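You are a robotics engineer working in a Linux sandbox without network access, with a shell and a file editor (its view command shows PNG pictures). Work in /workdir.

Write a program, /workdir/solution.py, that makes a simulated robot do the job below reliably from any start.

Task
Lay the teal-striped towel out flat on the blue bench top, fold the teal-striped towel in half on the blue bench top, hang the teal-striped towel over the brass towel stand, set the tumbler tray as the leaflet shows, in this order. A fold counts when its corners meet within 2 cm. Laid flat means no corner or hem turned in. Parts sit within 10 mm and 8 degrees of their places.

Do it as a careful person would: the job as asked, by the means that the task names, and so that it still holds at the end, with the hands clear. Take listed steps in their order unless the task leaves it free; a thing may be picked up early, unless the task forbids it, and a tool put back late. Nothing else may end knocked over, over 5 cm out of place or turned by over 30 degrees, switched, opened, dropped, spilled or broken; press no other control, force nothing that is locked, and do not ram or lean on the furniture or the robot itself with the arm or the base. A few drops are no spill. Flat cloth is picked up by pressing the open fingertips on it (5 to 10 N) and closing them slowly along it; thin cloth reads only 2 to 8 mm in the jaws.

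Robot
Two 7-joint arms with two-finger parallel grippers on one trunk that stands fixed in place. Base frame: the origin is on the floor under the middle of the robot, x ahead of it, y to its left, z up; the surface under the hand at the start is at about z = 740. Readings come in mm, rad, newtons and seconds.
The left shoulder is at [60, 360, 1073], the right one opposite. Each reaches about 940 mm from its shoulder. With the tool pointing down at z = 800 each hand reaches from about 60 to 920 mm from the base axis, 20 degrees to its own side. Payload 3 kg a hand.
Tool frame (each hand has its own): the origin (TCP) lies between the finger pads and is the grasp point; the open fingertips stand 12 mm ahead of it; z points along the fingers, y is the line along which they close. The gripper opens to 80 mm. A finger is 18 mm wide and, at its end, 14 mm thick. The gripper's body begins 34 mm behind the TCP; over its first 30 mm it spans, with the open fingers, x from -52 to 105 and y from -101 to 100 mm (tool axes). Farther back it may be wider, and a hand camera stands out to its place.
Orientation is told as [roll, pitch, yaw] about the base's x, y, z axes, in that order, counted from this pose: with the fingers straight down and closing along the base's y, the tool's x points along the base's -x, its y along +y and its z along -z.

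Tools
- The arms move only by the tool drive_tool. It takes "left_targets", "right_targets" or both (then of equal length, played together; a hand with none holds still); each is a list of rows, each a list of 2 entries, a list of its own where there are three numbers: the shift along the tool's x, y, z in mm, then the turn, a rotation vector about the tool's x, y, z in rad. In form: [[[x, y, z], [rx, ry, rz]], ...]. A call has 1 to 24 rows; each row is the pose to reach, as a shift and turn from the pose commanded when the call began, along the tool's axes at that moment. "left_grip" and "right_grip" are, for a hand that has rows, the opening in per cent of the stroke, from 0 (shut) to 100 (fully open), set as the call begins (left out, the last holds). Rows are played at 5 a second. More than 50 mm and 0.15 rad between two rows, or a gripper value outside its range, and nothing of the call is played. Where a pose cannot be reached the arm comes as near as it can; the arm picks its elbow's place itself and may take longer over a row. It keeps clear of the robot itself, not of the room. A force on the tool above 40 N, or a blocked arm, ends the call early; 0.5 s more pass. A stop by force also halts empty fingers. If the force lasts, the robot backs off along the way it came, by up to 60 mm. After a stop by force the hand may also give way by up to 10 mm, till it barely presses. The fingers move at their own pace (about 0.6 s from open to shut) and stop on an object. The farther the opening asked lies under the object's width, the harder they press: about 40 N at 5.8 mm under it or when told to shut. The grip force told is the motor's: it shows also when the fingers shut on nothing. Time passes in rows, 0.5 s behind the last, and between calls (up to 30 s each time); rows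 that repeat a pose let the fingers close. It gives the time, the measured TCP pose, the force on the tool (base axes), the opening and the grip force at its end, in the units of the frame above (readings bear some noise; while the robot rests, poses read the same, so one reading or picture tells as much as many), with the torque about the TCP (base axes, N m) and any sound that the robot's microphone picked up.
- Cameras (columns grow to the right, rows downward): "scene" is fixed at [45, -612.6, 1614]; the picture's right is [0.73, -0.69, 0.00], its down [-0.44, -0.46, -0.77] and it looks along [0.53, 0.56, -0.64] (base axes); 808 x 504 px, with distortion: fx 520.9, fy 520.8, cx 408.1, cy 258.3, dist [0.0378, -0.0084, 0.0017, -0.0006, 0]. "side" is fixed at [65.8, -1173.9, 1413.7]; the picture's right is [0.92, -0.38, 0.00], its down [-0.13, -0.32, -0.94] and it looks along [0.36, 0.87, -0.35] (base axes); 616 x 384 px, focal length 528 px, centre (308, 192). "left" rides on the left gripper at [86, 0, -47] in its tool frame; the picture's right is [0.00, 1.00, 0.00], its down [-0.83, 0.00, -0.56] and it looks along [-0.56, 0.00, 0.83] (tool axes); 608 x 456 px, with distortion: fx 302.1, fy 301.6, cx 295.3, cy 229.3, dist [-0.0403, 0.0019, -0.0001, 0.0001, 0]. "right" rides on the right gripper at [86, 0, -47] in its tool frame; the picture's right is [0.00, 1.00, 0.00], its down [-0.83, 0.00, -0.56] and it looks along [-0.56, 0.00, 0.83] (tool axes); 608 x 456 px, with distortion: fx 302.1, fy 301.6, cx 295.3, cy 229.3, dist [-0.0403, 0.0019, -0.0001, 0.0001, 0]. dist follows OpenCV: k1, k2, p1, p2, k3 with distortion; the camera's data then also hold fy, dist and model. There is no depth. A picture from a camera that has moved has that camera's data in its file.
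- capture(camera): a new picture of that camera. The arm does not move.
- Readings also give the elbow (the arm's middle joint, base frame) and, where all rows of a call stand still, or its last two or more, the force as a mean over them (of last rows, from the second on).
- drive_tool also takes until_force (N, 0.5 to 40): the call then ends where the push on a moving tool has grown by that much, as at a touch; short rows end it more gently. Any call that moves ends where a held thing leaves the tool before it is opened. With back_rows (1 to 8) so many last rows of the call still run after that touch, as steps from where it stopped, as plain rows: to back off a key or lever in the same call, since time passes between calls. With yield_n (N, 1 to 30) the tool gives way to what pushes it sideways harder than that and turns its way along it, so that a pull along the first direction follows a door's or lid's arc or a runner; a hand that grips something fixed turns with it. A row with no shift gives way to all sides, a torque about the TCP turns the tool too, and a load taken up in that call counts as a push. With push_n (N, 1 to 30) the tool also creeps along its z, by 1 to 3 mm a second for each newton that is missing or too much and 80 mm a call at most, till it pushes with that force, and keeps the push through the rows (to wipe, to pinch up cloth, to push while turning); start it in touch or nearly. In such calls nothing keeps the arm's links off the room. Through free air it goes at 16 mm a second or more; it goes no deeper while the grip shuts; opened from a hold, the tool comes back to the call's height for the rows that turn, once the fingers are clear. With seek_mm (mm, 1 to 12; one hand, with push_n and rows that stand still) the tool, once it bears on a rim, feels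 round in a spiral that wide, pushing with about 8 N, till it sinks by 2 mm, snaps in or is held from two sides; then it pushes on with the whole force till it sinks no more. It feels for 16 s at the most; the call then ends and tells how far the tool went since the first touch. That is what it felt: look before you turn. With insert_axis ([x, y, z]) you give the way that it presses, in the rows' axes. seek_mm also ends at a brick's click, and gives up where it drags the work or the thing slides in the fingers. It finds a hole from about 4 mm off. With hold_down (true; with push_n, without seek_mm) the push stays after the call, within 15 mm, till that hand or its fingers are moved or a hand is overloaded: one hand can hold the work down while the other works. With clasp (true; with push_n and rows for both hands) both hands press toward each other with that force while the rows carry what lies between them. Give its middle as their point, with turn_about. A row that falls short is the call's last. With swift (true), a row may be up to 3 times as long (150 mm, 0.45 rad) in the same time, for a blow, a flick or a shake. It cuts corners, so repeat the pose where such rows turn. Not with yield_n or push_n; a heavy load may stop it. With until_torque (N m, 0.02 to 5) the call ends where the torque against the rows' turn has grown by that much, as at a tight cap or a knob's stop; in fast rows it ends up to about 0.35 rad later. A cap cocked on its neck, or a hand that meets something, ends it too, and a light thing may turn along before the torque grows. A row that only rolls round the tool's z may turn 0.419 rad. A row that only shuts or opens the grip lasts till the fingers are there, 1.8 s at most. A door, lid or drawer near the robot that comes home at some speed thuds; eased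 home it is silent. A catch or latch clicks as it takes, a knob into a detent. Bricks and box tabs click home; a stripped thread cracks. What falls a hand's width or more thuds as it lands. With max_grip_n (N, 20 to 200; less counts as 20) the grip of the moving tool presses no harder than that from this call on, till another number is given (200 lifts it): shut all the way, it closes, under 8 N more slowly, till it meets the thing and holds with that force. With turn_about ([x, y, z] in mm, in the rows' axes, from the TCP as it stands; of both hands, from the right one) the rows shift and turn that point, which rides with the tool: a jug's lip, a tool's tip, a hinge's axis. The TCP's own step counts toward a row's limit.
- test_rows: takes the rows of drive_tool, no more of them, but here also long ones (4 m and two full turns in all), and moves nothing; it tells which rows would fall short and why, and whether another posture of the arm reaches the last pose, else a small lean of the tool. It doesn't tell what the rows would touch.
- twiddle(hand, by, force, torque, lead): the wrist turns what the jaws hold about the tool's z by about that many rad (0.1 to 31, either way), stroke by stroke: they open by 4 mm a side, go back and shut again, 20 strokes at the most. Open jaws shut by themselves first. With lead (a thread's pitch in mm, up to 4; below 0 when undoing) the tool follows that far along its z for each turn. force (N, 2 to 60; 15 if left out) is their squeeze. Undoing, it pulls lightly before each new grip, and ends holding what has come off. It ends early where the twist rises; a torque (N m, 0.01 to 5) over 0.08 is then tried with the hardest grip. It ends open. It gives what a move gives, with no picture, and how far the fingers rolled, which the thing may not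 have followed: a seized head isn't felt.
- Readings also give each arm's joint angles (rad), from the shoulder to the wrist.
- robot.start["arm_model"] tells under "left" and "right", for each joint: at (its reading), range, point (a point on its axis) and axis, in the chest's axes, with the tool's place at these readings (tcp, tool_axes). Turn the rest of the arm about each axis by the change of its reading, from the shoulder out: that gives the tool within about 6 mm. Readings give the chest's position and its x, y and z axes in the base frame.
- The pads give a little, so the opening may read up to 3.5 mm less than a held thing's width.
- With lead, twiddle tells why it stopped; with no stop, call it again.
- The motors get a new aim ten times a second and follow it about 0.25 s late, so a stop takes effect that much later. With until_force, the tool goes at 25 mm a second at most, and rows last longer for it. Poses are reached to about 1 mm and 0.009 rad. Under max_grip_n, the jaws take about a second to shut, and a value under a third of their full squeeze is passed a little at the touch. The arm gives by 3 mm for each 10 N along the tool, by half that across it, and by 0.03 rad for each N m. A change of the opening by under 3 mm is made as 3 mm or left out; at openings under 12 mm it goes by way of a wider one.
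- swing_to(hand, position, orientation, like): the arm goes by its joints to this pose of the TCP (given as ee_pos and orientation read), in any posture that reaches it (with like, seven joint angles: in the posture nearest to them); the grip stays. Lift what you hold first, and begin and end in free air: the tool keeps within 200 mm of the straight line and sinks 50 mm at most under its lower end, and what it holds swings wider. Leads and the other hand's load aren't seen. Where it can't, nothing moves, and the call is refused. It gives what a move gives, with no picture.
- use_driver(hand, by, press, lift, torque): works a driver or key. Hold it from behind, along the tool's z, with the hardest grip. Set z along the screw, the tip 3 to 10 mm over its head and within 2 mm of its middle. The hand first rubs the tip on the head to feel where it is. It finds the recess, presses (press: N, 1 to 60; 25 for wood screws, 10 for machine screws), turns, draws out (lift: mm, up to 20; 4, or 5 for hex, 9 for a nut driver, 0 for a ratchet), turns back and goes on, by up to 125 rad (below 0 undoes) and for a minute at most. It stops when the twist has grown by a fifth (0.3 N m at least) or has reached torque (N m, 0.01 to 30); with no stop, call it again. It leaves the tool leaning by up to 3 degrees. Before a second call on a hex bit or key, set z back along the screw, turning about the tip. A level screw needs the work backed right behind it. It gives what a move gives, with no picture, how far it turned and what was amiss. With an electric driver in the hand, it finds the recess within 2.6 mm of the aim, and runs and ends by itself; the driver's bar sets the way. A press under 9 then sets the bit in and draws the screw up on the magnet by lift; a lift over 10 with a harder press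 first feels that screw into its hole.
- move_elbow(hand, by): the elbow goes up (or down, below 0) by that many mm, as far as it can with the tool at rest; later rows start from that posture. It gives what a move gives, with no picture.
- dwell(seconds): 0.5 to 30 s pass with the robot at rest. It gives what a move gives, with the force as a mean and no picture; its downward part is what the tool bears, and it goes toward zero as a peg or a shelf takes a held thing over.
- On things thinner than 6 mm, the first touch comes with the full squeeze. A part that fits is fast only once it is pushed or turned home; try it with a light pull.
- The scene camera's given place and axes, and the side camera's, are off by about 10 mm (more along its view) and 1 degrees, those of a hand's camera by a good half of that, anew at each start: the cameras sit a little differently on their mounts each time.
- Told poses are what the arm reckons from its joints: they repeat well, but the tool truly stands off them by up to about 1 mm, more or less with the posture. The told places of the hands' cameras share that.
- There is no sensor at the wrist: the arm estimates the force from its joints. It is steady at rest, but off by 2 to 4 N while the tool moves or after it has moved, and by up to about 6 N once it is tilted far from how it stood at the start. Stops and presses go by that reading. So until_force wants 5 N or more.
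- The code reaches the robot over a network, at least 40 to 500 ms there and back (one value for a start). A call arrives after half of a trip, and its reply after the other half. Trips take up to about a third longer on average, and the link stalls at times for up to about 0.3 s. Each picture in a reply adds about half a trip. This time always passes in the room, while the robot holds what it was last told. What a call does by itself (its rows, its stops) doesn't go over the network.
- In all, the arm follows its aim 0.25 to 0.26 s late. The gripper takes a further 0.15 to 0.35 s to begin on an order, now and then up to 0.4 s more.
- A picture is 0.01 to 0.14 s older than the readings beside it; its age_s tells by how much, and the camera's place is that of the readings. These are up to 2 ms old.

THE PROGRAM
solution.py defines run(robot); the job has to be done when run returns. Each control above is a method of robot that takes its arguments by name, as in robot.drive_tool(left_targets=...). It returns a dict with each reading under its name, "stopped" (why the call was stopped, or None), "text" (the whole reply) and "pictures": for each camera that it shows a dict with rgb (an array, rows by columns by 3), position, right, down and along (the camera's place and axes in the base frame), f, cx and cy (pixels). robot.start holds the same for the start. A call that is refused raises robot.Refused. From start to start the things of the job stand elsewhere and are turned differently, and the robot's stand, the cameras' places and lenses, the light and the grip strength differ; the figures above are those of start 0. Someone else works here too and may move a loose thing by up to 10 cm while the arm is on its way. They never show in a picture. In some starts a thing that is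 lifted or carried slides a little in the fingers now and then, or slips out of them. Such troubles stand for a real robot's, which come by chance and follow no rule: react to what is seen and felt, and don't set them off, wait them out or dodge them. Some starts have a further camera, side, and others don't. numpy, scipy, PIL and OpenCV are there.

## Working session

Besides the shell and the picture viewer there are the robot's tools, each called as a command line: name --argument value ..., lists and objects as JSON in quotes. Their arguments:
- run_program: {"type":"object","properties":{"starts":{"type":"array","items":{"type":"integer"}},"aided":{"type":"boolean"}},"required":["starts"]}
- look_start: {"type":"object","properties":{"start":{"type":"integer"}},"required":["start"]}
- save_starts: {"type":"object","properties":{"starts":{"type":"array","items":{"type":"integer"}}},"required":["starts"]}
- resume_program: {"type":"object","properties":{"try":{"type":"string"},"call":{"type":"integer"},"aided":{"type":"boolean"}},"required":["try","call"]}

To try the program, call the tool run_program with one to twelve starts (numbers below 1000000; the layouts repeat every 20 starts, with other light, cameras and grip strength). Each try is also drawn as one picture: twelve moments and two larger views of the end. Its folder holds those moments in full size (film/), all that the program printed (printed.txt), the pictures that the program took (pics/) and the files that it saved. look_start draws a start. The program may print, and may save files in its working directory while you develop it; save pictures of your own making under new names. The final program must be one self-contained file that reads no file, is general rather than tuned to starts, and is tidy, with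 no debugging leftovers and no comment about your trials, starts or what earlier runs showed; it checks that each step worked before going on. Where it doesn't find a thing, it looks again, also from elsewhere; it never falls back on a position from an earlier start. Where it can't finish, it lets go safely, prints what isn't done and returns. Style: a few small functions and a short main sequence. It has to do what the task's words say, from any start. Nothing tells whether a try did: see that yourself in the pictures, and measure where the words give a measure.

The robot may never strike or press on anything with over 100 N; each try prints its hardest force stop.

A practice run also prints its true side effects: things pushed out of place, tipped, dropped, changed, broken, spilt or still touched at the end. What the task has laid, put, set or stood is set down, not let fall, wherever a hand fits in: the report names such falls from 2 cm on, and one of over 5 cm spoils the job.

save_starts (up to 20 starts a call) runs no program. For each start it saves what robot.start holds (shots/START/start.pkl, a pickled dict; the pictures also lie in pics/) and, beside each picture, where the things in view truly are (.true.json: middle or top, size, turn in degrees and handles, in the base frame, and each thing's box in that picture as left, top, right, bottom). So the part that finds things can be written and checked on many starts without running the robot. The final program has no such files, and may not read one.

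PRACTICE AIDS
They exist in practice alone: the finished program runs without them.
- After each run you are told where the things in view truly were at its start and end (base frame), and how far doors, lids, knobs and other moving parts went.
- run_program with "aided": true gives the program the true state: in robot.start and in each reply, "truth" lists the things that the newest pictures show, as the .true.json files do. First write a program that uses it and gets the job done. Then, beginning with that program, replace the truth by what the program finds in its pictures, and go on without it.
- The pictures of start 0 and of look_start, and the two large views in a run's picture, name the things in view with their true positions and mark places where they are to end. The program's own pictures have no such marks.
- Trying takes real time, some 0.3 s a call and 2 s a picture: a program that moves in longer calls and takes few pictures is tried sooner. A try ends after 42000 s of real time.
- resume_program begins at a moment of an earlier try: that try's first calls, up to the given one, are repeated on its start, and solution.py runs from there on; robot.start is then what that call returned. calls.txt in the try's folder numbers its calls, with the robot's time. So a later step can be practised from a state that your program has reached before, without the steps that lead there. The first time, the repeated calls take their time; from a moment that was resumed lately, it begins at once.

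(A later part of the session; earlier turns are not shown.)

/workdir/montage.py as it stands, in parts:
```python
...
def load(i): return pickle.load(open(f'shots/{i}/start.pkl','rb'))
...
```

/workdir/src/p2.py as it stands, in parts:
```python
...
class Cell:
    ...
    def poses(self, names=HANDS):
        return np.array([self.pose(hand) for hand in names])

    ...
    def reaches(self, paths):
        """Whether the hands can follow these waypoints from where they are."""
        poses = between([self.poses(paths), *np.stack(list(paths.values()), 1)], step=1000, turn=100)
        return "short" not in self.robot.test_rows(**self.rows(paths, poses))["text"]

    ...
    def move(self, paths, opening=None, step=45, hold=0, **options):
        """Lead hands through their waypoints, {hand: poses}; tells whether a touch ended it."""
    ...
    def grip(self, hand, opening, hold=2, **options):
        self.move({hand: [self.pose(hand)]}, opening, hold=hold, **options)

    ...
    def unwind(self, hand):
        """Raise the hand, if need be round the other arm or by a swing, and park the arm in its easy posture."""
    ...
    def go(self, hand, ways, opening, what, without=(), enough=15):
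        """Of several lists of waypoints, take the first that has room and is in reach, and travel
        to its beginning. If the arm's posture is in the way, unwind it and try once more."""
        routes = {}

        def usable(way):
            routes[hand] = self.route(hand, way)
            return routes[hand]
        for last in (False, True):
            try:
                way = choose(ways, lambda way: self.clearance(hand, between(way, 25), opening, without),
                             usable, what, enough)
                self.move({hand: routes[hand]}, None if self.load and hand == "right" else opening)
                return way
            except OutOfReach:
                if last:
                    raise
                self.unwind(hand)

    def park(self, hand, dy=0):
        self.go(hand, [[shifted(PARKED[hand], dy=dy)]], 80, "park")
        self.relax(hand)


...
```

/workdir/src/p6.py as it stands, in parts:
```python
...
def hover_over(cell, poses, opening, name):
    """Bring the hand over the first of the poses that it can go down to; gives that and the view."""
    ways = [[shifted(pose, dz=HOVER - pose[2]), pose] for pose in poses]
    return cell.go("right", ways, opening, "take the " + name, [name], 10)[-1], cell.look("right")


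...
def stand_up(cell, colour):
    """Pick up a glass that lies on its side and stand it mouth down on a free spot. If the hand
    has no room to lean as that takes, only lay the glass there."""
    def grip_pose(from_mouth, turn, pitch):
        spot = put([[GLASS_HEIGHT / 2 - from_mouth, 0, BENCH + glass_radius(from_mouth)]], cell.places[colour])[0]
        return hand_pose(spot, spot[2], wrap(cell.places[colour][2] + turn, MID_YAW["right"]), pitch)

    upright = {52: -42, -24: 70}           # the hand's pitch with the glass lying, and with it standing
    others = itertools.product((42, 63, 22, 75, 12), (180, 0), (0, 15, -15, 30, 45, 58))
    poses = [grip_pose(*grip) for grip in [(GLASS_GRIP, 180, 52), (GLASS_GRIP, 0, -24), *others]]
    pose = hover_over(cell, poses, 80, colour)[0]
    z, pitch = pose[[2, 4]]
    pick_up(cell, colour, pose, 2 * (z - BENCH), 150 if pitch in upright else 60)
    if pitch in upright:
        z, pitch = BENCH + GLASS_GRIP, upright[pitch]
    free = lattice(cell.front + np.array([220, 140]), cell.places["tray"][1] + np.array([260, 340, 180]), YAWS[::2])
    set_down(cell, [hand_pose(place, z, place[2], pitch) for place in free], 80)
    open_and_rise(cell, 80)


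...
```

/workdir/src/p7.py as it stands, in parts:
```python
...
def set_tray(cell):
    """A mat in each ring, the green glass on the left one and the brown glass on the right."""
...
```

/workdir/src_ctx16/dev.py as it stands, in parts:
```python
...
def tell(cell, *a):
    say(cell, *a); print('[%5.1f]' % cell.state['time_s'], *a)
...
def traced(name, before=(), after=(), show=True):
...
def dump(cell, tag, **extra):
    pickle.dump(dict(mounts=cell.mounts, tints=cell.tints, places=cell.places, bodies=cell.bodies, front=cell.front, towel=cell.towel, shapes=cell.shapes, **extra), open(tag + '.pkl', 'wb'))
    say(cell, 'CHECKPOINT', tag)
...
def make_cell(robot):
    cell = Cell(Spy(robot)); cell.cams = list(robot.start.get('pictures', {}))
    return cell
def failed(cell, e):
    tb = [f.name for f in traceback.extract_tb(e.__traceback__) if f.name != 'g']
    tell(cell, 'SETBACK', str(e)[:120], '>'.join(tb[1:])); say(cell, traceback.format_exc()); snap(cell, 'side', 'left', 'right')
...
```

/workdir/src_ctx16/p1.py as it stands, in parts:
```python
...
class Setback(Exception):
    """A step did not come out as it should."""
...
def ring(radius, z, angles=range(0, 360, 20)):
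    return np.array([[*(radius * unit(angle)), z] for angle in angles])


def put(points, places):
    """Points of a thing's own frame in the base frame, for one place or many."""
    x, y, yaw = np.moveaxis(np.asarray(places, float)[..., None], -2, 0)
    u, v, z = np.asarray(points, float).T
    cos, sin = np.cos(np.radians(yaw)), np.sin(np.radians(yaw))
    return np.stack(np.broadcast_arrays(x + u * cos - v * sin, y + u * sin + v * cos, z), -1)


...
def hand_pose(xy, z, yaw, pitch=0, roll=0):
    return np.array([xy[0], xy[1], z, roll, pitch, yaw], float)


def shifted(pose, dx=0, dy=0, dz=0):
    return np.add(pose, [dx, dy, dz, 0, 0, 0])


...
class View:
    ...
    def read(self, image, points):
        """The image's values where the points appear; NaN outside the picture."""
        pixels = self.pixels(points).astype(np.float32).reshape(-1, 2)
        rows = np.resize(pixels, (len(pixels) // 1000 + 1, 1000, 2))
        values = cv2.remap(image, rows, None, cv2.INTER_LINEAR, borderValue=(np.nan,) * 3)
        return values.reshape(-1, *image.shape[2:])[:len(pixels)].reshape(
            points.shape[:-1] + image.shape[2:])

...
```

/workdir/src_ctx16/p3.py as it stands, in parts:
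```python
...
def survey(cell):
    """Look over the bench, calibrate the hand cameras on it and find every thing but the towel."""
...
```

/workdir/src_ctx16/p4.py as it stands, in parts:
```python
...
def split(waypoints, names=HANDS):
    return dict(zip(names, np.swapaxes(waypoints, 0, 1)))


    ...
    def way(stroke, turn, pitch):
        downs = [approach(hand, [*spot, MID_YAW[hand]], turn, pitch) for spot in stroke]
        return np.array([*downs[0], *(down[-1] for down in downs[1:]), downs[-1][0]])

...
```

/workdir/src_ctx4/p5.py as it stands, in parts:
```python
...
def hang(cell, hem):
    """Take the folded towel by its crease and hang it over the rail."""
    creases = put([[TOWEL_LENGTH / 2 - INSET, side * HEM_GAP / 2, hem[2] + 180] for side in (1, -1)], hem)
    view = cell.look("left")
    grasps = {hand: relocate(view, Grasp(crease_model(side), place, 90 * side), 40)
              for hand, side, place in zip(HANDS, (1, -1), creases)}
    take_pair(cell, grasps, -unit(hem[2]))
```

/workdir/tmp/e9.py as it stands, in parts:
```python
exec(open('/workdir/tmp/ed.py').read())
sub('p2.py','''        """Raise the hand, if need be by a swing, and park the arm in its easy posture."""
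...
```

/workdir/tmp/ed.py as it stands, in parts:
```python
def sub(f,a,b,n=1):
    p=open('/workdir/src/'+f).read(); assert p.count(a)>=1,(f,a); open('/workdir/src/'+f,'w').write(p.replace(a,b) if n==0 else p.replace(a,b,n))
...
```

```bash
cd /workdir && cat > tmp/jj.py <<'EOF'
import json,numpy as np,sys
np.set_printoptions(precision=0,suppress=True,linewidth=200)
run,t0,t1=sys.argv[1],float(sys.argv[2]),float(sys.argv[3]); hands=sys.argv[4:] or ['left','right']
for l in open(f'/workdir/runs/{run}/joints.txt'):
    d=json.loads(l)
    if t0<d['t']<t1 and 'glance' not in d['where']: print('%.1f'%d['t'],d['n'][:5],d['where'][-40:],*[f"{h[0]} {np.array(d[h][1])} {np.degrees(d[h][2])} el {np.array(d[h][3])} q {np.round(d[h][0],1).tolist()}" for h in hands], d['odd'][0][:170] if d['odd'] else '')
EOF
python3 tmp/jj.py 143_start1524 370 680 right; python3 -c "
import pickle;d=pickle.load(open('runs/142_start1524/hang.pkl','rb'));print(d['places'],d['front'])"
```

```text
374.4 dwell let_go r [ 464. -264.  857.] [-0. 15. 30.] el [ 182. -338. 1375.] q [0.0, 0.1, 0.2, 2.5, -0.1, 0.8, -0.2] 
376.3 drive let_go>open_and_rise>grip r [ 464. -264.  857.] [-0. 15. 30.] el [ 182. -338. 1375.] q [0.0, 0.1, 0.2, 2.5, -0.1, 0.8, -0.2] 
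378.1 drive let_go>open_and_rise r [ 473. -259.  936.] [-0. 15. 30.] el [ 132. -339. 1391.] q [0.1, -0.0, 0.2, 2.4, -0.1, 1.0, -0.2] 
407.3 drive glass_step>stand_up>hover_over>go r [ 586. -392. 1002.] [  1.  22. 117.] el [ 133. -358. 1391.] q [-0.1, -0.0, 0.1, 2.3, -0.5, 0.7, -1.7] 
412.9 drive glass_step>stand_up>hover_over>go r [ 626. -397.  920.] [   0.   45. -127.] el [ 114. -682. 1076.] q [-1.7, 1.5, 1.4, 2.3, -1.3, 0.7, -3.6] 
415.7 drive glass_step>stand_up>pick_up r [ 626. -397.  821.] [  -0.   45. -128.] el [ 114. -673.  999.] q [-1.6, 1.7, 1.3, 2.2, -1.5, 0.7, -3.7] right hand out of reach, approached as far as the arm can: row 3 (row 3: joint 2, 7 at its end (1 is at the shoulder); short by 13.0 mm and 0.017 rad)
420.2 dwell let_go r [ 626. -397.  821.] [  -0.   45. -128.] el [ 114. -673.  999.] q [-1.6, 1.7, 1.3, 2.2, -1.5, 0.7, -3.7] 
421.7 drive let_go>open_and_rise>grip r [ 626. -397.  821.] [  -0.   45. -128.] el [ 114. -673.  999.] q [-1.6, 1.7, 1.3, 2.2, -1.5, 0.7, -3.7] 
422.9 drive let_go>open_and_rise r [ 612. -411.  843.] [   0.   44. -128.] el [  92. -677. 1003.] q [-1.7, 1.7, 1.3, 2.2, -1.5, 0.7, -3.6] right hand out of reach, approached as far as the arm can: row 2 (row 2: joint 2, 7 at its end (1 is at the shoulder); short by 11.0 mm and 0.017 rad)
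452.8 drive glass_step>stand_up>hover_over>go r [ 609. -359.  974.] [ 0. 19. 52.] el [ 255. -563. 1239.] q [-1.1, 1.0, 1.5, 1.9, -1.1, 1.7, -0.2] 
456.6 drive glass_step>stand_up>hover_over>go r [ 620. -376.  947.] [  0.  39. 143.] el [ 187. -611. 1239.] q [-1.4, 1.0, 1.6, 2.4, -1.9, 1.2, -1.3] 
460.9 drive glass_step>stand_up>hover_over>go r [ 631. -394.  920.] [   0.   58. -126.] el [ 236. -611. 1184.] q [-1.2, 1.1, 1.0, 1.7, -2.9, -0.6, -1.7] 
463.1 drive glass_step>stand_up>pick_up r [ 630. -394.  808.] [  -0.   58. -127.] el [ 263. -612. 1120.] q [-1.1, 1.2, 0.8, 1.7, -2.6, -0.5, -2.1] 
466.4 drive glass_step>stand_up>pick_up r [ 632. -395.  781.] [   0.   58. -126.] el [ 270. -609. 1101.] q [-1.0, 1.3, 0.7, 1.6, -2.6, -0.6, -2.2] the right forearm leant on something, up to 46 N
471.0 dwell let_go r [ 633. -395.  781.] [   0.   58. -126.] el [ 270. -609. 1101.] q [-1.0, 1.3, 0.7, 1.6, -2.6, -0.6, -2.2] the right forearm leant on something, up to 14 N
472.4 drive let_go>open_and_rise>grip r [ 633. -395.  781.] [   0.   58. -126.] el [ 270. -609. 1101.] q [-1.0, 1.3, 0.7, 1.6, -2.6, -0.6, -2.2] the right forearm leant on something, up to 12 N
474.3 drive let_go>open_and_rise r [ 612. -423.  840.] [   0.   58. -126.] el [ 235. -628. 1139.] q [-1.2, 1.2, 0.9, 1.7, -2.8, -0.6, -2.0] the right forearm leant on something, up to 12 N
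490.7 drive glass_step>stand_up>hover_over>go r [ 625. -416.  962.] [  0.  15. 154.] el [ 167. -596. 1272.] q [-1.5, 0.9, 1.5, 2.2, -1.3, 1.0, -2.0] hardest press of base, trunk or arm so far: 45 N
494.2 drive glass_step>stand_up>hover_over>go r [ 621. -399.  920.] [   0.   30. -127.] el [ 136. -671. 1139.] q [-1.6, 1.3, 1.5, 2.2, -1.3, 0.8, -3.5] hardest press of base, trunk or arm so far: 45 N
496.4 drive glass_step>stand_up>pick_up r [ 620. -400.  808.] [  -0.   30. -128.] el [ 157. -671. 1092.] q [-1.5, 1.4, 1.2, 2.2, -1.4, 0.7, -3.5] hardest press of base, trunk or arm so far: 45 N
500.1 drive glass_step>stand_up>pick_up r [ 620. -399.  768.] [  -0.   30. -127.] el [ 166. -669. 1072.] q [-1.5, 1.5, 1.1, 2.1, -1.5, 0.7, -3.5] hardest press of base, trunk or arm so far: 45 N
502.4 drive glass_step>stand_up>pick_up>grip r [ 620. -399.  768.] [  -0.   30. -127.] el [ 166. -669. 1072.] q [-1.5, 1.5, 1.1, 2.1, -1.5, 0.7, -3.5] hardest press of base, trunk or arm so far: 45 N
503.9 drive glass_step>stand_up>pick_up r [ 621. -400.  828.] [  -0.   30. -127.] el [ 154. -672. 1101.] q [-1.5, 1.4, 1.3, 2.2, -1.4, 0.7, -3.5] hardest press of base, trunk or arm so far: 45 N
510.6 drive glass_step>stand_up>set_down>go r [ 578. -208.  920.] [ -0.  30. 147.] el [ 262. -533. 1262.] q [-1.0, 0.9, 1.5, 2.3, -1.7, 1.2, -1.2] hardest press of base, trunk or arm so far: 45 N
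514.5 drive glass_step>stand_up>set_down>go r [538. -15. 813.] [ 0. 30. 60.] el [ 373. -317. 1158.] q [-0.1, 1.2, 1.1, 1.5, -1.0, 1.7, 0.2] hardest press of base, trunk or arm so far: 45 N
515.8 drive glass_step>stand_up>set_down r [535. -16. 788.] [ 0. 30. 60.] el [ 375. -315. 1147.] q [-0.1, 1.2, 1.1, 1.5, -1.0, 1.6, 0.2] hardest press of base, trunk or arm so far: 45 N
518.5 drive glass_step>stand_up>set_down r [537. -16. 768.] [-0. 30. 60.] el [ 376. -312. 1139.] q [-0.1, 1.2, 1.0, 1.5, -1.1, 1.6, 0.2] hardest press of base, trunk or arm so far: 45 N
520.2 drive glass_step>stand_up>open_and_rise>grip r [537. -16. 768.] [-0. 30. 60.] el [ 376. -312. 1139.] q [-0.1, 1.2, 1.0, 1.5, -1.1, 1.6, 0.2] hardest press of base, trunk or arm so far: 45 N
521.8 drive glass_step>stand_up>open_and_rise r [546.   1. 843.] [-0. 30. 60.] el [ 367. -303. 1168.] q [-0.1, 1.2, 1.1, 1.4, -1.0, 1.7, 0.1] hardest press of base, trunk or arm so far: 45 N
537.0 drive glass_step>stand_up>hover_over>go r [512. -54. 920.] [  0. -24.  59.] el [ 285. -509. 1257.] q [-0.9, 0.9, 1.4, 2.4, -1.3, 0.6, 0.4] hardest press of base, trunk or arm so far: 45 N
539.1 drive glass_step>stand_up>pick_up r [513. -53. 805.] [  0. -24.  58.] el [ 332. -484. 1204.] q [-0.7, 1.0, 1.1, 2.2, -1.7, 0.5, 0.6] hardest press of base, trunk or arm so far: 45 N
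542.8 drive glass_step>stand_up>pick_up r [514. -53. 766.] [  0. -24.  58.] el [ 346. -477. 1179.] q [-0.6, 1.1, 1.0, 2.2, -1.8, 0.5, 0.6] hardest press of base, trunk or arm so far: 45 N
545.2 drive glass_step>stand_up>pick_up>grip r [514. -54. 766.] [  0. -24.  58.] el [ 346. -477. 1179.] q [-0.6, 1.1, 1.0, 2.2, -1.8, 0.5, 0.6] hardest press of base, trunk or arm so far: 45 N
547.7 drive glass_step>stand_up>pick_up r [512. -54. 915.] [  0. -24.  58.] el [ 285. -502. 1262.] q [-0.9, 0.9, 1.4, 2.4, -1.3, 0.6, 0.4] hardest press of base, trunk or arm so far: 45 N
556.0 drive glass_step>stand_up>set_down>go r [536. -15. 848.] [-1. 70. 74.] el [ 306. -145. 1078.] q [0.6, 1.4, 0.7, 0.7, -1.1, 2.4, -0.4] hardest press of base, trunk or arm so far: 45 N
557.3 drive glass_step>stand_up>set_down r [536. -17. 824.] [-1. 70. 74.] el [ 303. -142. 1062.] q [0.6, 1.4, 0.6, 0.7, -1.1, 2.3, -0.4] hardest press of base, trunk or arm so far: 45 N
560.4 drive glass_step>stand_up>set_down r [536. -16. 798.] [ 0. 70. 75.] el [ 289. -131. 1029.] q [0.6, 1.5, 0.6, 0.6, -1.1, 2.3, -0.4] hardest press of base, trunk or arm so far: 45 N
562.2 drive glass_step>stand_up>open_and_rise>grip r [536. -16. 798.] [ 0. 70. 75.] el [ 289. -131. 1029.] q [0.6, 1.5, 0.6, 0.6, -1.1, 2.3, -0.4] hardest press of base, trunk or arm so far: 45 N
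563.5 drive glass_step>stand_up>open_and_rise r [536. -13. 800.] [ 0. 70. 76.] el [ 272. -121. 1006.] q [0.7, 1.6, 0.6, 0.4, -1.1, 2.4, -0.5] right hand out of reach, approached as far as the arm can: row 1 (row 1: the arm is stretched; short by 9.0 mm and 0.0 rad)
568.0 dwell let_go r [536. -13. 800.] [ 0. 70. 75.] el [ 272. -121. 1006.] q [0.7, 1.6, 0.6, 0.4, -1.1, 2.4, -0.5] hardest press of base, trunk or arm so far: 45 N
569.5 drive let_go>open_and_rise>grip r [536. -13. 800.] [ 0. 70. 75.] el [ 272. -121. 1006.] q [0.7, 1.6, 0.6, 0.4, -1.1, 2.4, -0.5] hardest press of base, trunk or arm so far: 45 N
570.6 drive let_go>open_and_rise r [536. -13. 800.] [ 0. 70. 75.] el [ 272. -121. 1006.] q [0.7, 1.6, 0.6, 0.4, -1.1, 2.4, -0.5] right hand out of reach, approached as far as the arm can: row 1 (row 1: the arm is stretched; short by 13.0 mm and 0.0 rad)
598.6 drive glass_step>hover_over>go r [536. -15. 921.] [ 0. 15. 30.] el [ 219. -224. 1324.] q [0.8, 0.4, -0.2, 1.8, 0.1, 1.1, 0.0] hardest press of base, trunk or arm so far: 45 N
600.5 drive glass_step>pick_up r [535. -16. 842.] [ 0. 15. 30.] el [ 241. -205. 1296.] q [0.8, 0.6, -0.2, 1.9, 0.1, 1.0, 0.0] hardest press of base, trunk or arm so far: 45 N
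604.1 drive glass_step>pick_up r [534. -16. 804.] [ 0. 15. 30.] el [ 254. -195. 1278.] q [0.8, 0.6, -0.1, 1.8, 0.1, 0.9, 0.0] hardest press of base, trunk or arm so far: 45 N
606.6 drive glass_step>pick_up>grip r [534. -16. 804.] [ 0. 15. 30.] el [ 254. -195. 1278.] q [0.7, 0.6, -0.1, 1.8, 0.1, 0.9, 0.0] hardest press of base, trunk or arm so far: 45 N
608.0 drive glass_step>pick_up r [535. -16. 853.] [ 0. 15. 30.] el [ 239. -209. 1301.] q [0.8, 0.5, -0.1, 1.9, 0.1, 1.0, 0.0] hardest press of base, trunk or arm so far: 45 N
610.5 drive glass_step>set_down>go r [ 436. -231.  860.] [-0. 15. 30.] el [ 160. -314. 1381.] q [0.7, 0.1, -0.3, 2.6, -0.0, 0.8, -0.2] hardest press of base, trunk or arm so far: 45 N
611.8 drive glass_step>set_down r [ 436. -230.  835.] [ 0. 15. 30.] el [ 177. -301. 1372.] q [0.7, 0.2, -0.3, 2.6, 0.0, 0.7, -0.2] hardest press of base, trunk or arm so far: 45 N
614.5 drive glass_step>set_down r [ 436. -230.  816.] [-0. 15. 30.] el [ 191. -290. 1364.] q [0.6, 0.2, -0.3, 2.6, 0.0, 0.6, -0.2] hardest press of base, trunk or arm so far: 45 N
616.4 drive glass_step>open_and_rise>grip r [ 436. -230.  815.] [-0. 15. 30.] el [ 191. -290. 1364.] q [0.6, 0.2, -0.3, 2.6, 0.0, 0.6, -0.2] hardest press of base, trunk or arm so far: 45 N
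618.0 drive glass_step>open_and_rise r [ 444. -225.  895.] [-0. 15. 30.] el [ 143. -327. 1387.] q [0.6, 0.0, -0.3, 2.5, -0.1, 0.9, -0.1] hardest press of base, trunk or arm so far: 45 N
626.9 drive glass_step>hover_over>go r [ 436. -228.  920.] [-0. 15. 30.] el [ 123. -343. 1393.] q [0.7, -0.1, -0.3, 2.5, -0.1, 0.9, -0.1] hardest press of base, trunk or arm so far: 45 N
637.8 drive glass_step>hover_over>go r [ 702. -380.  921.] [-0. 15. 30.] el [ 301. -313. 1289.] q [0.3, 0.6, -0.4, 1.6, 0.1, 1.2, -0.6] hardest press of base, trunk or arm so far: 45 N
639.7 drive glass_step>pick_up r [ 702. -380.  844.] [-0. 15. 30.] el [ 324. -310. 1259.] q [0.3, 0.7, -0.3, 1.6, 0.1, 1.1, -0.6] hardest press of base, trunk or arm so far: 45 N
643.4 drive glass_step>pick_up r [ 702. -380.  802.] [-0. 15. 30.] el [ 337. -309. 1238.] q [0.3, 0.8, -0.3, 1.6, 0.1, 1.0, -0.6] hardest press of base, trunk or arm so far: 45 N
645.8 drive glass_step>pick_up>grip r [ 703. -380.  802.] [ 0. 15. 30.] el [ 338. -310. 1237.] q [0.3, 0.8, -0.3, 1.6, 0.1, 1.0, -0.6] hardest press of base, trunk or arm so far: 45 N
647.3 drive glass_step>pick_up r [ 702. -379.  853.] [-0. 15. 30.] el [ 321. -307. 1263.] q [0.3, 0.7, -0.4, 1.6, 0.1, 1.1, -0.6] hardest press of base, trunk or arm so far: 45 N
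650.3 drive glass_step>set_down>go r [ 424. -324.  860.] [ 0. 15. 30.] el [ 144. -348. 1388.] q [0.5, 0.0, -0.4, 2.7, -0.1, 0.7, -0.3] hardest press of base, trunk or arm so far: 45 N
651.6 drive glass_step>set_down r [ 426. -322.  835.] [-0. 15. 30.] el [ 167. -334. 1380.] q [0.5, 0.1, -0.4, 2.7, -0.1, 0.6, -0.3] hardest press of base, trunk or arm so far: 45 N
654.2 drive glass_step>set_down r [ 426. -323.  814.] [-0. 15. 30.] el [ 186. -324. 1372.] q [0.5, 0.2, -0.4, 2.7, -0.1, 0.6, -0.3] hardest press of base, trunk or arm so far: 45 N
656.1 drive glass_step>open_and_rise>grip r [ 425. -323.  814.] [-0. 15. 30.] el [ 186. -324. 1372.] q [0.5, 0.2, -0.4, 2.7, -0.1, 0.6, -0.3] hardest press of base, trunk or arm so far: 45 N
657.8 drive glass_step>open_and_rise r [ 434. -317.  893.] [-0. 15. 30.] el [ 125. -358. 1393.] q [0.5, -0.1, -0.4, 2.6, -0.2, 0.8, -0.2] hardest press of base, trunk or arm so far: 45 N
666.8 drive glass_step>hover_over>go r [ 426. -324.  920.] [-0. 15. 30.] el [  97. -375. 1397.] q [0.5, -0.2, -0.4, 2.6, -0.2, 0.9, -0.2] hardest press of base, trunk or arm so far: 45 N
676.3 drive glass_step>hover_over>go r [ 435. -227.  920.] [ 1. 15. 30.] el [ 122. -343. 1393.] q [0.6, -0.1, -0.3, 2.5, -0.1, 0.9, -0.1] hardest press of base, trunk or arm so far: 45 N
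{'leaflet': array([ 7.93247245e+02, -4.00689584e+01,  5.00000000e-01]), 'stand': array([ 5.58433981e+02,  4.60408394e+02, -1.85633523e-01]), 'tray': array([ 431.06993406, -275.73793734,   83.39045833]), 'rack': array([ 603.06769556, -227.88974486,   19.82645024]), 'green': array([ 564.        , -378.11430685,    0.        ]), 'brown': array([ 702.35343947, -378.56792224,    0.        ])} 316
```

View /workdir/runs/143_start1524/film.png

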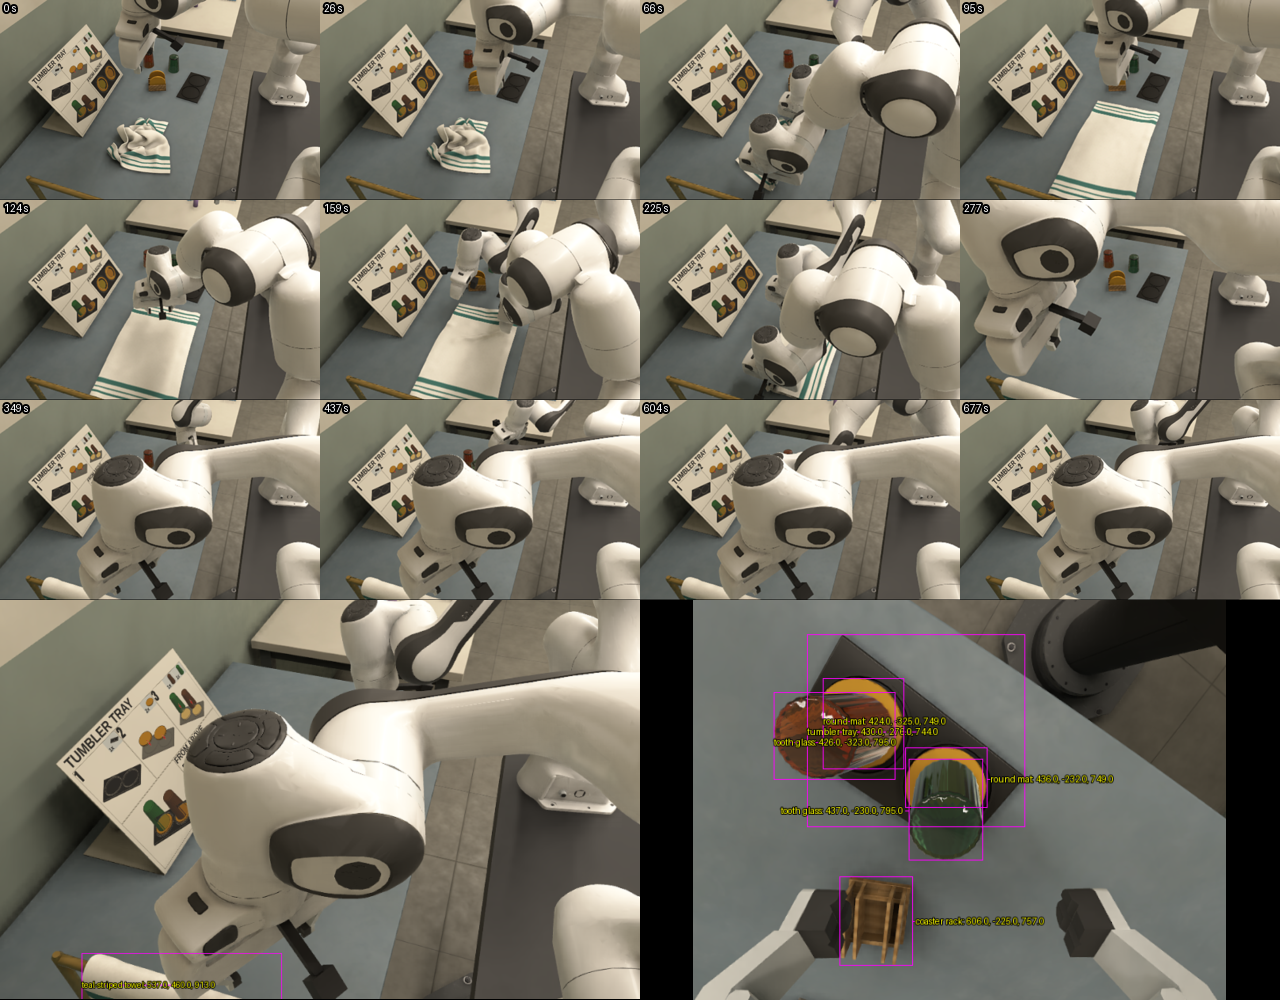

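```bash
cd /workdir && python3 - <<'EOF'
import json,numpy as np,glob,collections
c=collections.Counter(); n=0; low=collections.defaultdict(list)
for f in sorted(glob.glob('runs/1[0-4]*/joints.txt')):
    n+=1
    for l in open(f):
        try: d=json.loads(l)
        except Exception: continue
        if 'glance' in d['where'] and abs(d['right'][0][2])>0.7: c[f.split('/')[1]]+=1
        for h in ('left','right'):
            if d[h][0][5]<0.15: low[f.split('/')[1]].append((h[0],round(d['t']),d['where'][-28:],round(d[h][0][5],1)))
print(n,c)
for k,v in low.items(): print(k,len(v),v[:2])
EOF
```

```text
99 Counter({'109_start1223': 19, '124_start1400': 17, '124_start1403': 17, '124_start1421': 17, '142_start1514': 17, '129_start1454': 16, '129_start1453': 15, '142_start1513': 15, '142_start1529': 15, '109_start1212': 14, '113_start1301': 14, '129_start1441': 14, '129_start1446': 14, '129_start1449': 14, '142_start1523': 14, '109_start1213': 13, '113_start1300': 13, '113_start1303': 13, '129_start1452': 13, '142_start1521': 13, '109_start1214': 12, '113_start1305': 12, '124_start1405': 12, '124_start1419': 12, '138_start1452': 12, '129_start1443': 11, '129_start1447': 11, '142_start1517': 11, '143_start1524': 10, '124_start1409': 9, '137_start1504': 9, '109_start1225': 7, '124_start1404': 7, '124_start1412': 7, '142_start1537': 7, '109_start1231': 6, '124_start1411': 6, '129_start1451': 6, '109_start1216': 5, '109_start1218': 4, '113_start1312': 4, '139_start1449': 4, '109_start1217': 3, '113_start1309': 3, '113_start1302': 2, '113_start1310': 1, '124_start1417': 1})
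109_start1212 17 [('l', 33, 'se>pinch>close_on>touch_down', 0.1), ('l', 34, 'ch>close_on>touch_down>press', 0.1)]
109_start1213 11 [('l', 32, 'se>pinch>close_on>touch_down', 0.1), ('l', 33, 'ch>close_on>touch_down>press', 0.1)]
109_start1214 10 [('l', 110, 'fold_step', 0.1), ('l', 115, 'fold_step>pinch>go', 0.1)]
109_start1215 16 [('r', 80, 'are_right_corner>slide>press', 0.1), ('r', 114, 't_step>lay_anew>spread>carry', 0.1)]
109_start1216 15 [('r', 79, 't_step>lay_anew>spread>carry', 0.1), ('r', 80, 'flat_step>lay_anew>release', 0.1)]
109_start1217 16 [('l', 27, 'se>pinch>close_on>touch_down', 0.1), ('l', 28, 'ch>close_on>touch_down>press', 0.1)]
109_start1218 18 [('l', 33, 'se>pinch>close_on>touch_down', 0.1), ('l', 34, 'ch>close_on>touch_down>press', 0.1)]
109_start1219 65 [('l', 22, 'se>pinch>close_on>touch_down', 0.1), ('l', 26, 'se>pinch>close_on>touch_down', 0.0)]
109_start1223 3 [('r', 205, 'hang_step>lift_to_rail>carry', 0.1), ('r', 213, 'hang_step>carry', 0.0)]
109_start1225 22 [('r', 47, 'ge>pinch>close_on>touch_down', 0.1), ('r', 51, 'ge>pinch>close_on>touch_down', -0.1)]
109_start1229 21 [('l', 23, 'se>pinch>close_on>touch_down', 0.1), ('l', 26, 'se>pinch>close_on>touch_down', -0.0)]
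109_start1231 14 [('l', 118, 'fold_step>slide>press', 0.1), ('l', 135, 'fold_step', -0.2)]
111_start1200 14 [('l', 27, 'se>pinch>close_on>touch_down', 0.1), ('l', 28, 'ch>close_on>touch_down>press', 0.1)]
111_start1201 8 [('l', 179, 'fold_step', 0.1), ('l', 185, 'fold_step>pinch>go', 0.1)]
111_start1202 16 [('l', 27, 'se>pinch>close_on>touch_down', 0.1), ('l', 28, 'ch>close_on>touch_down>press', 0.1)]
111_start1203 4 [('r', 383, 'hang_step>lift_to_rail>carry', -0.1), ('r', 391, 'hang_step>carry', -0.4)]
111_start1204 17 [('l', 25, 'se>pinch>close_on>touch_down', 0.1), ('l', 26, 'ch>close_on>touch_down>press', 0.1)]
111_start1205 19 [('r', 51, 'ge>pinch>close_on>touch_down', 0.1), ('r', 55, 'ge>pinch>close_on>touch_down', -0.1)]
111_start1206 27 [('l', 33, 'se>pinch>close_on>touch_down', 0.1), ('l', 34, 'ch>close_on>touch_down>press', 0.1)]
111_start1207 14 [('r', 85, 't_step>lay_anew>spread>carry', 0.0), ('r', 87, 'flat_step>lay_anew>release', -0.0)]
111_start1208 24 [('l', 26, 'se>pinch>close_on>touch_down', 0.1), ('l', 27, 'ch>close_on>touch_down>press', 0.1)]
111_start1209 19 [('l', 25, 'se>pinch>close_on>touch_down', 0.1), ('l', 29, 'se>pinch>close_on>touch_down', -0.0)]
111_start1210 19 [('l', 27, 'se>pinch>close_on>touch_down', 0.1), ('l', 28, 'ch>close_on>touch_down>press', 0.1)]
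111_start1211 49 [('l', 92, 'fold_step>slide>press', 0.1), ('l', 109, 'fold_step', -0.3)]
112_start1211 4 [('l', 296, 'let_go>lay_down>put_down', -0.0), ('l', 298, 'go>lay_down>put_down>release', -0.1)]
113_start1300 19 [('l', 32, 'se>pinch>close_on>touch_down', 0.1), ('l', 33, 'ch>close_on>touch_down>press', 0.1)]
113_start1301 7 [('l', 187, 'fold_step', 0.1), ('l', 193, 'fold_step>pinch>go', 0.1)]
113_start1302 7 [('l', 38, 'se>pinch>close_on>touch_down', 0.1), ('l', 40, 'ch>close_on>touch_down>press', 0.1)]
113_start1303 3 [('r', 217, 'hang_step>lift_to_rail>carry', 0.1), ('r', 224, 'hang_step>carry', 0.0)]
113_start1305 19 [('r', 46, 'ge>pinch>close_on>touch_down', 0.1), ('r', 49, 'ge>pinch>close_on>touch_down', -0.1)]
113_start1306 26 [('l', 30, 'se>pinch>close_on>touch_down', 0.1), ('l', 31, 'ch>close_on>touch_down>press', 0.1)]
113_start1307 13 [('r', 96, 't_step>lay_anew>spread>carry', 0.0), ('r', 97, 'flat_step>lay_anew>release', -0.0)]
113_start1309 19 [('l', 30, 'se>pinch>close_on>touch_down', 0.1), ('l', 34, 'se>pinch>close_on>touch_down', -0.0)]
113_start1310 20 [('l', 26, 'se>pinch>close_on>touch_down', 0.1), ('l', 27, 'ch>close_on>touch_down>press', 0.1)]
113_start1311 14 [('l', 93, 'fold_step>slide>press', 0.1), ('l', 110, 'fold_step', -0.4)]
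113_start1312 27 [('l', 25, 'se>pinch>close_on>touch_down', 0.1), ('l', 26, 'ch>close_on>touch_down>press', 0.1)]
113_start1319 22 [('l', 24, 'se>pinch>close_on>touch_down', 0.1), ('l', 28, 'se>pinch>close_on>touch_down', 0.0)]
116_start1303 3 [('r', 216, 'lift_to_rail>carry', 0.1), ('r', 224, 'carry', 0.0)]
117_start1303 3 [('r', 221, 'lift_to_rail>carry>carry', 0.1), ('r', 229, 'carry>carry', 0.0)]
118_start1303 3 [('r', 218, 'lift_to_rail>carry>carry', 0.1), ('r', 226, 'carry>carry', 0.0)]
119_start1303 3 [('r', 220, 'lift_to_rail>carry>carry', 0.1), ('r', 228, 'carry>carry', 0.0)]
120_start1303 1 [('r', 217, 'lift_to_rail>carry>carry', 0.1)]
121_start1303 1 [('r', 217, 'lift_to_rail>carry>carry', 0.1)]
124_start1400 15 [('l', 28, 'se>pinch>close_on>touch_down', 0.1), ('l', 29, 'ch>close_on>touch_down>press', 0.1)]
124_start1402 13 [('l', 28, 'se>pinch>close_on>touch_down', 0.1), ('l', 29, 'ch>close_on>touch_down>press', 0.1)]
124_start1404 15 [('l', 28, 'se>pinch>close_on>touch_down', 0.1), ('l', 30, 'ch>close_on>touch_down>press', 0.1)]
124_start1405 21 [('r', 39, 'ge>pinch>close_on>touch_down', 0.1), ('r', 43, 'ge>pinch>close_on>touch_down', -0.1)]
124_start1409 23 [('l', 30, 'se>pinch>close_on>touch_down', 0.1), ('l', 34, 'se>pinch>close_on>touch_down', -0.0)]
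124_start1411 22 [('l', 138, 'se>pinch>close_on>touch_down', 0.1), ('l', 142, 'se>pinch>close_on>touch_down', -0.1)]
124_start1412 13 [('l', 25, 'se>pinch>close_on>touch_down', 0.1), ('l', 26, 'ch>close_on>touch_down>press', 0.1)]
124_start1413 36 [('l', 28, 'se>pinch>close_on>touch_down', 0.1), ('l', 29, 'ch>close_on>touch_down>press', 0.1)]
124_start1417 13 [('l', 26, 'se>pinch>close_on>touch_down', 0.1), ('l', 27, 'ch>close_on>touch_down>press', 0.1)]
124_start1419 36 [('l', 27, 'se>pinch>close_on>touch_down', 0.1), ('l', 30, 'se>pinch>close_on>touch_down', 0.0)]
124_start1421 8 [('l', 161, 'fold_step', 0.1), ('l', 166, 'fold_step>pinch>go', 0.1)]
128_start1421 2 [('l', 358, 'nd>pinch>close_on>touch_down', 0.1), ('l', 359, 'ch>close_on>touch_down>press', 0.1)]
129_start1441 9 [('l', 172, 'fold_step', 0.0), ('l', 178, 'fold_step>pinch>go', 0.0)]
129_start1443 3 [('r', 222, 'hang_step>lift_to_rail>carry', 0.1), ('r', 231, 'hang_step>carry', -0.0)]
129_start1445 21 [('r', 53, 'ge>pinch>close_on>touch_down', 0.1), ('r', 56, 'ge>pinch>close_on>touch_down', -0.1)]
129_start1446 28 [('l', 27, 'se>pinch>close_on>touch_down', 0.1), ('l', 28, 'ch>close_on>touch_down>press', 0.1)]
129_start1447 50 [('l', 87, 'let_go>lay_down>put_down', 0.1), ('l', 88, 'go>lay_down>put_down>release', 0.0)]
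129_start1449 22 [('l', 27, 'se>pinch>close_on>touch_down', 0.1), ('l', 31, 'se>pinch>close_on>touch_down', -0.0)]
129_start1451 30 [('l', 104, 'let_go>lay_down>put_down', 0.0), ('l', 106, 'go>lay_down>put_down>release', -0.0)]
129_start1452 16 [('l', 34, 'ch>close_on>touch_down>press', 0.1), ('l', 40, 'h_loose>pinch>close_on>press', 0.1)]
129_start1453 11 [('l', 27, 'se>pinch>close_on>touch_down', 0.1), ('l', 28, 'ch>close_on>touch_down>press', 0.1)]
129_start1454 9 [('l', 62, 'flat_step>lay_anew>release', 0.1), ('l', 98, 'fold_step', 0.1)]
129_start1456 19 [('l', 41, 'h_loose>pinch>close_on>press', 0.1), ('r', 100, 't_step>lay_anew>spread>carry', 0.1)]
129_start1458 15 [('l', 33, 'se>pinch>close_on>touch_down', 0.1), ('l', 34, 'ch>close_on>touch_down>press', 0.1)]
131_start1451 12 [('l', 172, 'se>pinch>close_on>touch_down', 0.1), ('l', 176, 'se>pinch>close_on>touch_down', 0.0)]
142_start1512 17 [('l', 29, 'se>pinch>close_on>touch_down', 0.1), ('l', 30, 'ch>close_on>touch_down>press', 0.1)]
142_start1513 14 [('l', 38, 'se>pinch>close_on>touch_down', 0.1), ('l', 39, 'ch>close_on>touch_down>press', 0.1)]
142_start1514 12 [('l', 38, 'h_loose>pinch>close_on>press', 0.1), ('l', 110, 'fold_step', 0.1)]
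142_start1517 16 [('l', 32, 'se>pinch>close_on>touch_down', 0.1), ('l', 33, 'ch>close_on>touch_down>press', 0.1)]
142_start1521 12 [('l', 198, 'fold_step', 0.1), ('l', 203, 'fold_step>pinch>go', 0.1)]
142_start1523 4 [('r', 205, 'hang_step>lift_to_rail>carry', 0.1), ('r', 212, 'hang_step>carry', -0.3)]
142_start1524 20 [('l', 37, 'se>pinch>close_on>touch_down', 0.1), ('l', 38, 'ch>close_on>touch_down>press', 0.1)]
142_start1529 19 [('l', 25, 'se>pinch>close_on>touch_down', 0.1), ('l', 29, 'se>pinch>close_on>touch_down', -0.0)]
142_start1532 5 [('l', 29, 'se>pinch>close_on>touch_down', 0.1), ('l', 30, 'ch>close_on>touch_down>press', 0.1)]
142_start1537 17 [('l', 28, 'se>pinch>close_on>touch_down', 0.1), ('l', 29, 'ch>close_on>touch_down>press', 0.1)]
142_start1543 4 [('r', 299, 'hang_step>lift_to_rail>carry', 0.0), ('r', 306, 'hang_step>carry', -0.3)]
142_start1544 16 [('l', 38, 'se>pinch>close_on>touch_down', 0.1), ('l', 40, 'ch>close_on>touch_down>press', 0.1)]
143_start1524 6 [('r', 461, '_step>stand_up>hover_over>go', -0.6), ('r', 463, 'glass_step>stand_up>pick_up', -0.5)]
144_start1532 4 [('l', 231, 'put_down>release', 0.1), ('l', 264, 'se>pinch>close_on>touch_down', 0.1)]
145_start1532 9 [('l', 232, 'nd>pinch>close_on>touch_down', 0.1), ('l', 233, 'ch>close_on>touch_down>press', 0.1)]
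```

```bash
cd /workdir && cat > tmp/e10.py <<'EOF'
exec(open('/workdir/tmp/ed.py').read())
sub('p2.py','''        to its beginning. If the arm's posture is in the way, unwind it and try once more."""''','''        to its beginning. If the arm's posture is in the way, unwind it and try once more."""''')
sub('p2.py','''                self.move({hand: routes[hand]}, None if self.load and hand == "right" else opening)
                return way
            except OutOfReach:
                if last:
                    raise
                self.unwind(hand)
''','''                self.move({hand: routes[hand]}, None if self.load and hand == "right" else opening)
                if last or len(way) == 1 or self.reaches({hand: way[1:]}):
                    return way
                ways = [other for other in ways if other is not way] or ways
            except OutOfReach:
                if last:
                    raise
            self.unwind(hand)
''')
sub('p6.py','(0, 15, -15, 30, 45, 58))','(0, 15, -15, 30, 45))')
sub('p6.py','''    pose = hover_over(cell, poses, 80, colour)[0]
''','''    cell.unwind("right")
    pose = hover_over(cell, poses, 80, colour)[0]
''')
EOF
python3 tmp/e10.py; cat src/t_drop.py; grep -l stand_up runs/*/log.txt | tr '\n' ' '
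```

```text
for n in 'survey pick_up set_down slide mat_step glass_step stand_up move_fallen_mat'.split(): traced(n)
_put_back = put_back
def put_back(cell):
    import sys; e = sys.exc_info()[1]; tell(cell, 'setback:', str(e)[:70], '>'.join(f.name for f in traceback.extract_tb(e.__traceback__) if f.name not in ('g', 'persist'))); snap(cell, 'side'); _put_back(cell)
_set_down = set_down; DROPPED = set()
def set_down(cell, poses, opening):
    if cell.load in ('mat', 'brown') and cell.load not in DROPPED:
        DROPPED.add(cell.load); rng = np.random.default_rng(int(cell.state['time_s'] * 100))
        p = cell.pose('right'); f = rng.uniform(0.1, 0.9); q = p + f * (poses[0] - p); q[2] = 925 if cell.load == 'mat' else 870
        if cell.load == 'brown':
            q[:2] = p[:2] + 0.3 * f * (poses[0] - p)[:2]; q[4] = rng.choice([-25, 50]); q[3] = rng.choice([-25, 0, 25])
        try: cell.move({'right': [shifted(p, dz=925 - p[2]), shifted(q, dz=925 - q[2]), q]})
        except Setback: pass
        cell.grip('right', 80); cell.move({'right': [shifted(cell.pose('right'), dz=60)]}); cell.grip('right', 0)
        raise Setback('test drop at %s' % q)
    return _set_down(cell, poses, opening)
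def run(robot):
    cell = make_cell(robot)
    try:
        survey(cell); dump(cell, 'survey')
        cell.bodies['heap'] = put(np.r_[ring(60, 790), ring(130, 760)], [cell.front + 180, cell.places['stand'][1] - 290, 0])
        cell.park('left')
        set_tray(cell); cell.park('right'); tell(cell, 'DONE')
    except Exception as e:
        failed(cell, e)
runs/024_start104/log.txt runs/054_start308/log.txt runs/060_start405/log.txt runs/061_start504/log.txt runs/105_start1119/log.txt runs/124_start1419/log.txt runs/143_start1524/log.txt 
```

```bash
cd /workdir && cat > src/t_drop.py <<'EOF'
import os, re
N = int(re.findall(r'start(\d+)', os.getcwd())[-1]); WHICH = ('green', 'brown')[N % 2]
for n in 'survey pick_up set_down slide mat_step glass_step stand_up move_fallen_mat'.split(): traced(n)
_set_down = set_down; DROPPED = set()
def set_down(cell, poses, opening):
    if cell.load in ('mat', WHICH) and cell.load not in DROPPED:
        DROPPED.add(cell.load); rng = np.random.default_rng(int(cell.state['time_s'] * 100))
        p = cell.pose('right'); f = rng.uniform(0.1, 0.9); q = p + f * (poses[0] - p); q[2] = 925 if cell.load == 'mat' else 870
        if cell.load == WHICH:
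            q[:2] = p[:2] + 0.4 * f * (poses[0] - p)[:2]; q[4] = rng.choice([-20, 45]); q[3] = rng.choice([-20, 0, 20])
        try: cell.move({'right': [shifted(p, dz=925 - p[2]), shifted(q, dz=925 - q[2]), q]})
        except Setback: pass
        cell.grip('right', 80); cell.move({'right': [shifted(cell.pose('right'), dz=60), hand_pose(poses[0], 930, 30, 15)]}); cell.grip('right', 0)
        raise Setback('test drop at %s' % q)
    return _set_down(cell, poses, opening)
def run(robot):
    cell = make_cell(robot)
    try:
        survey(cell); dump(cell, 'survey')
        cell.bodies['heap'] = put(np.r_[ring(60, 790), ring(130, 760)], [cell.front + 180, cell.places['stand'][1] - 290, 0])
        cell.park('left')
        set_tray(cell); cell.park('right'); tell(cell, 'DONE')
    except Exception as e:
        failed(cell, e); tell(cell, 'FAILED')
EOF
./make.sh src/dev.py src/t_drop.py
```

```text
1935 solution.py
```

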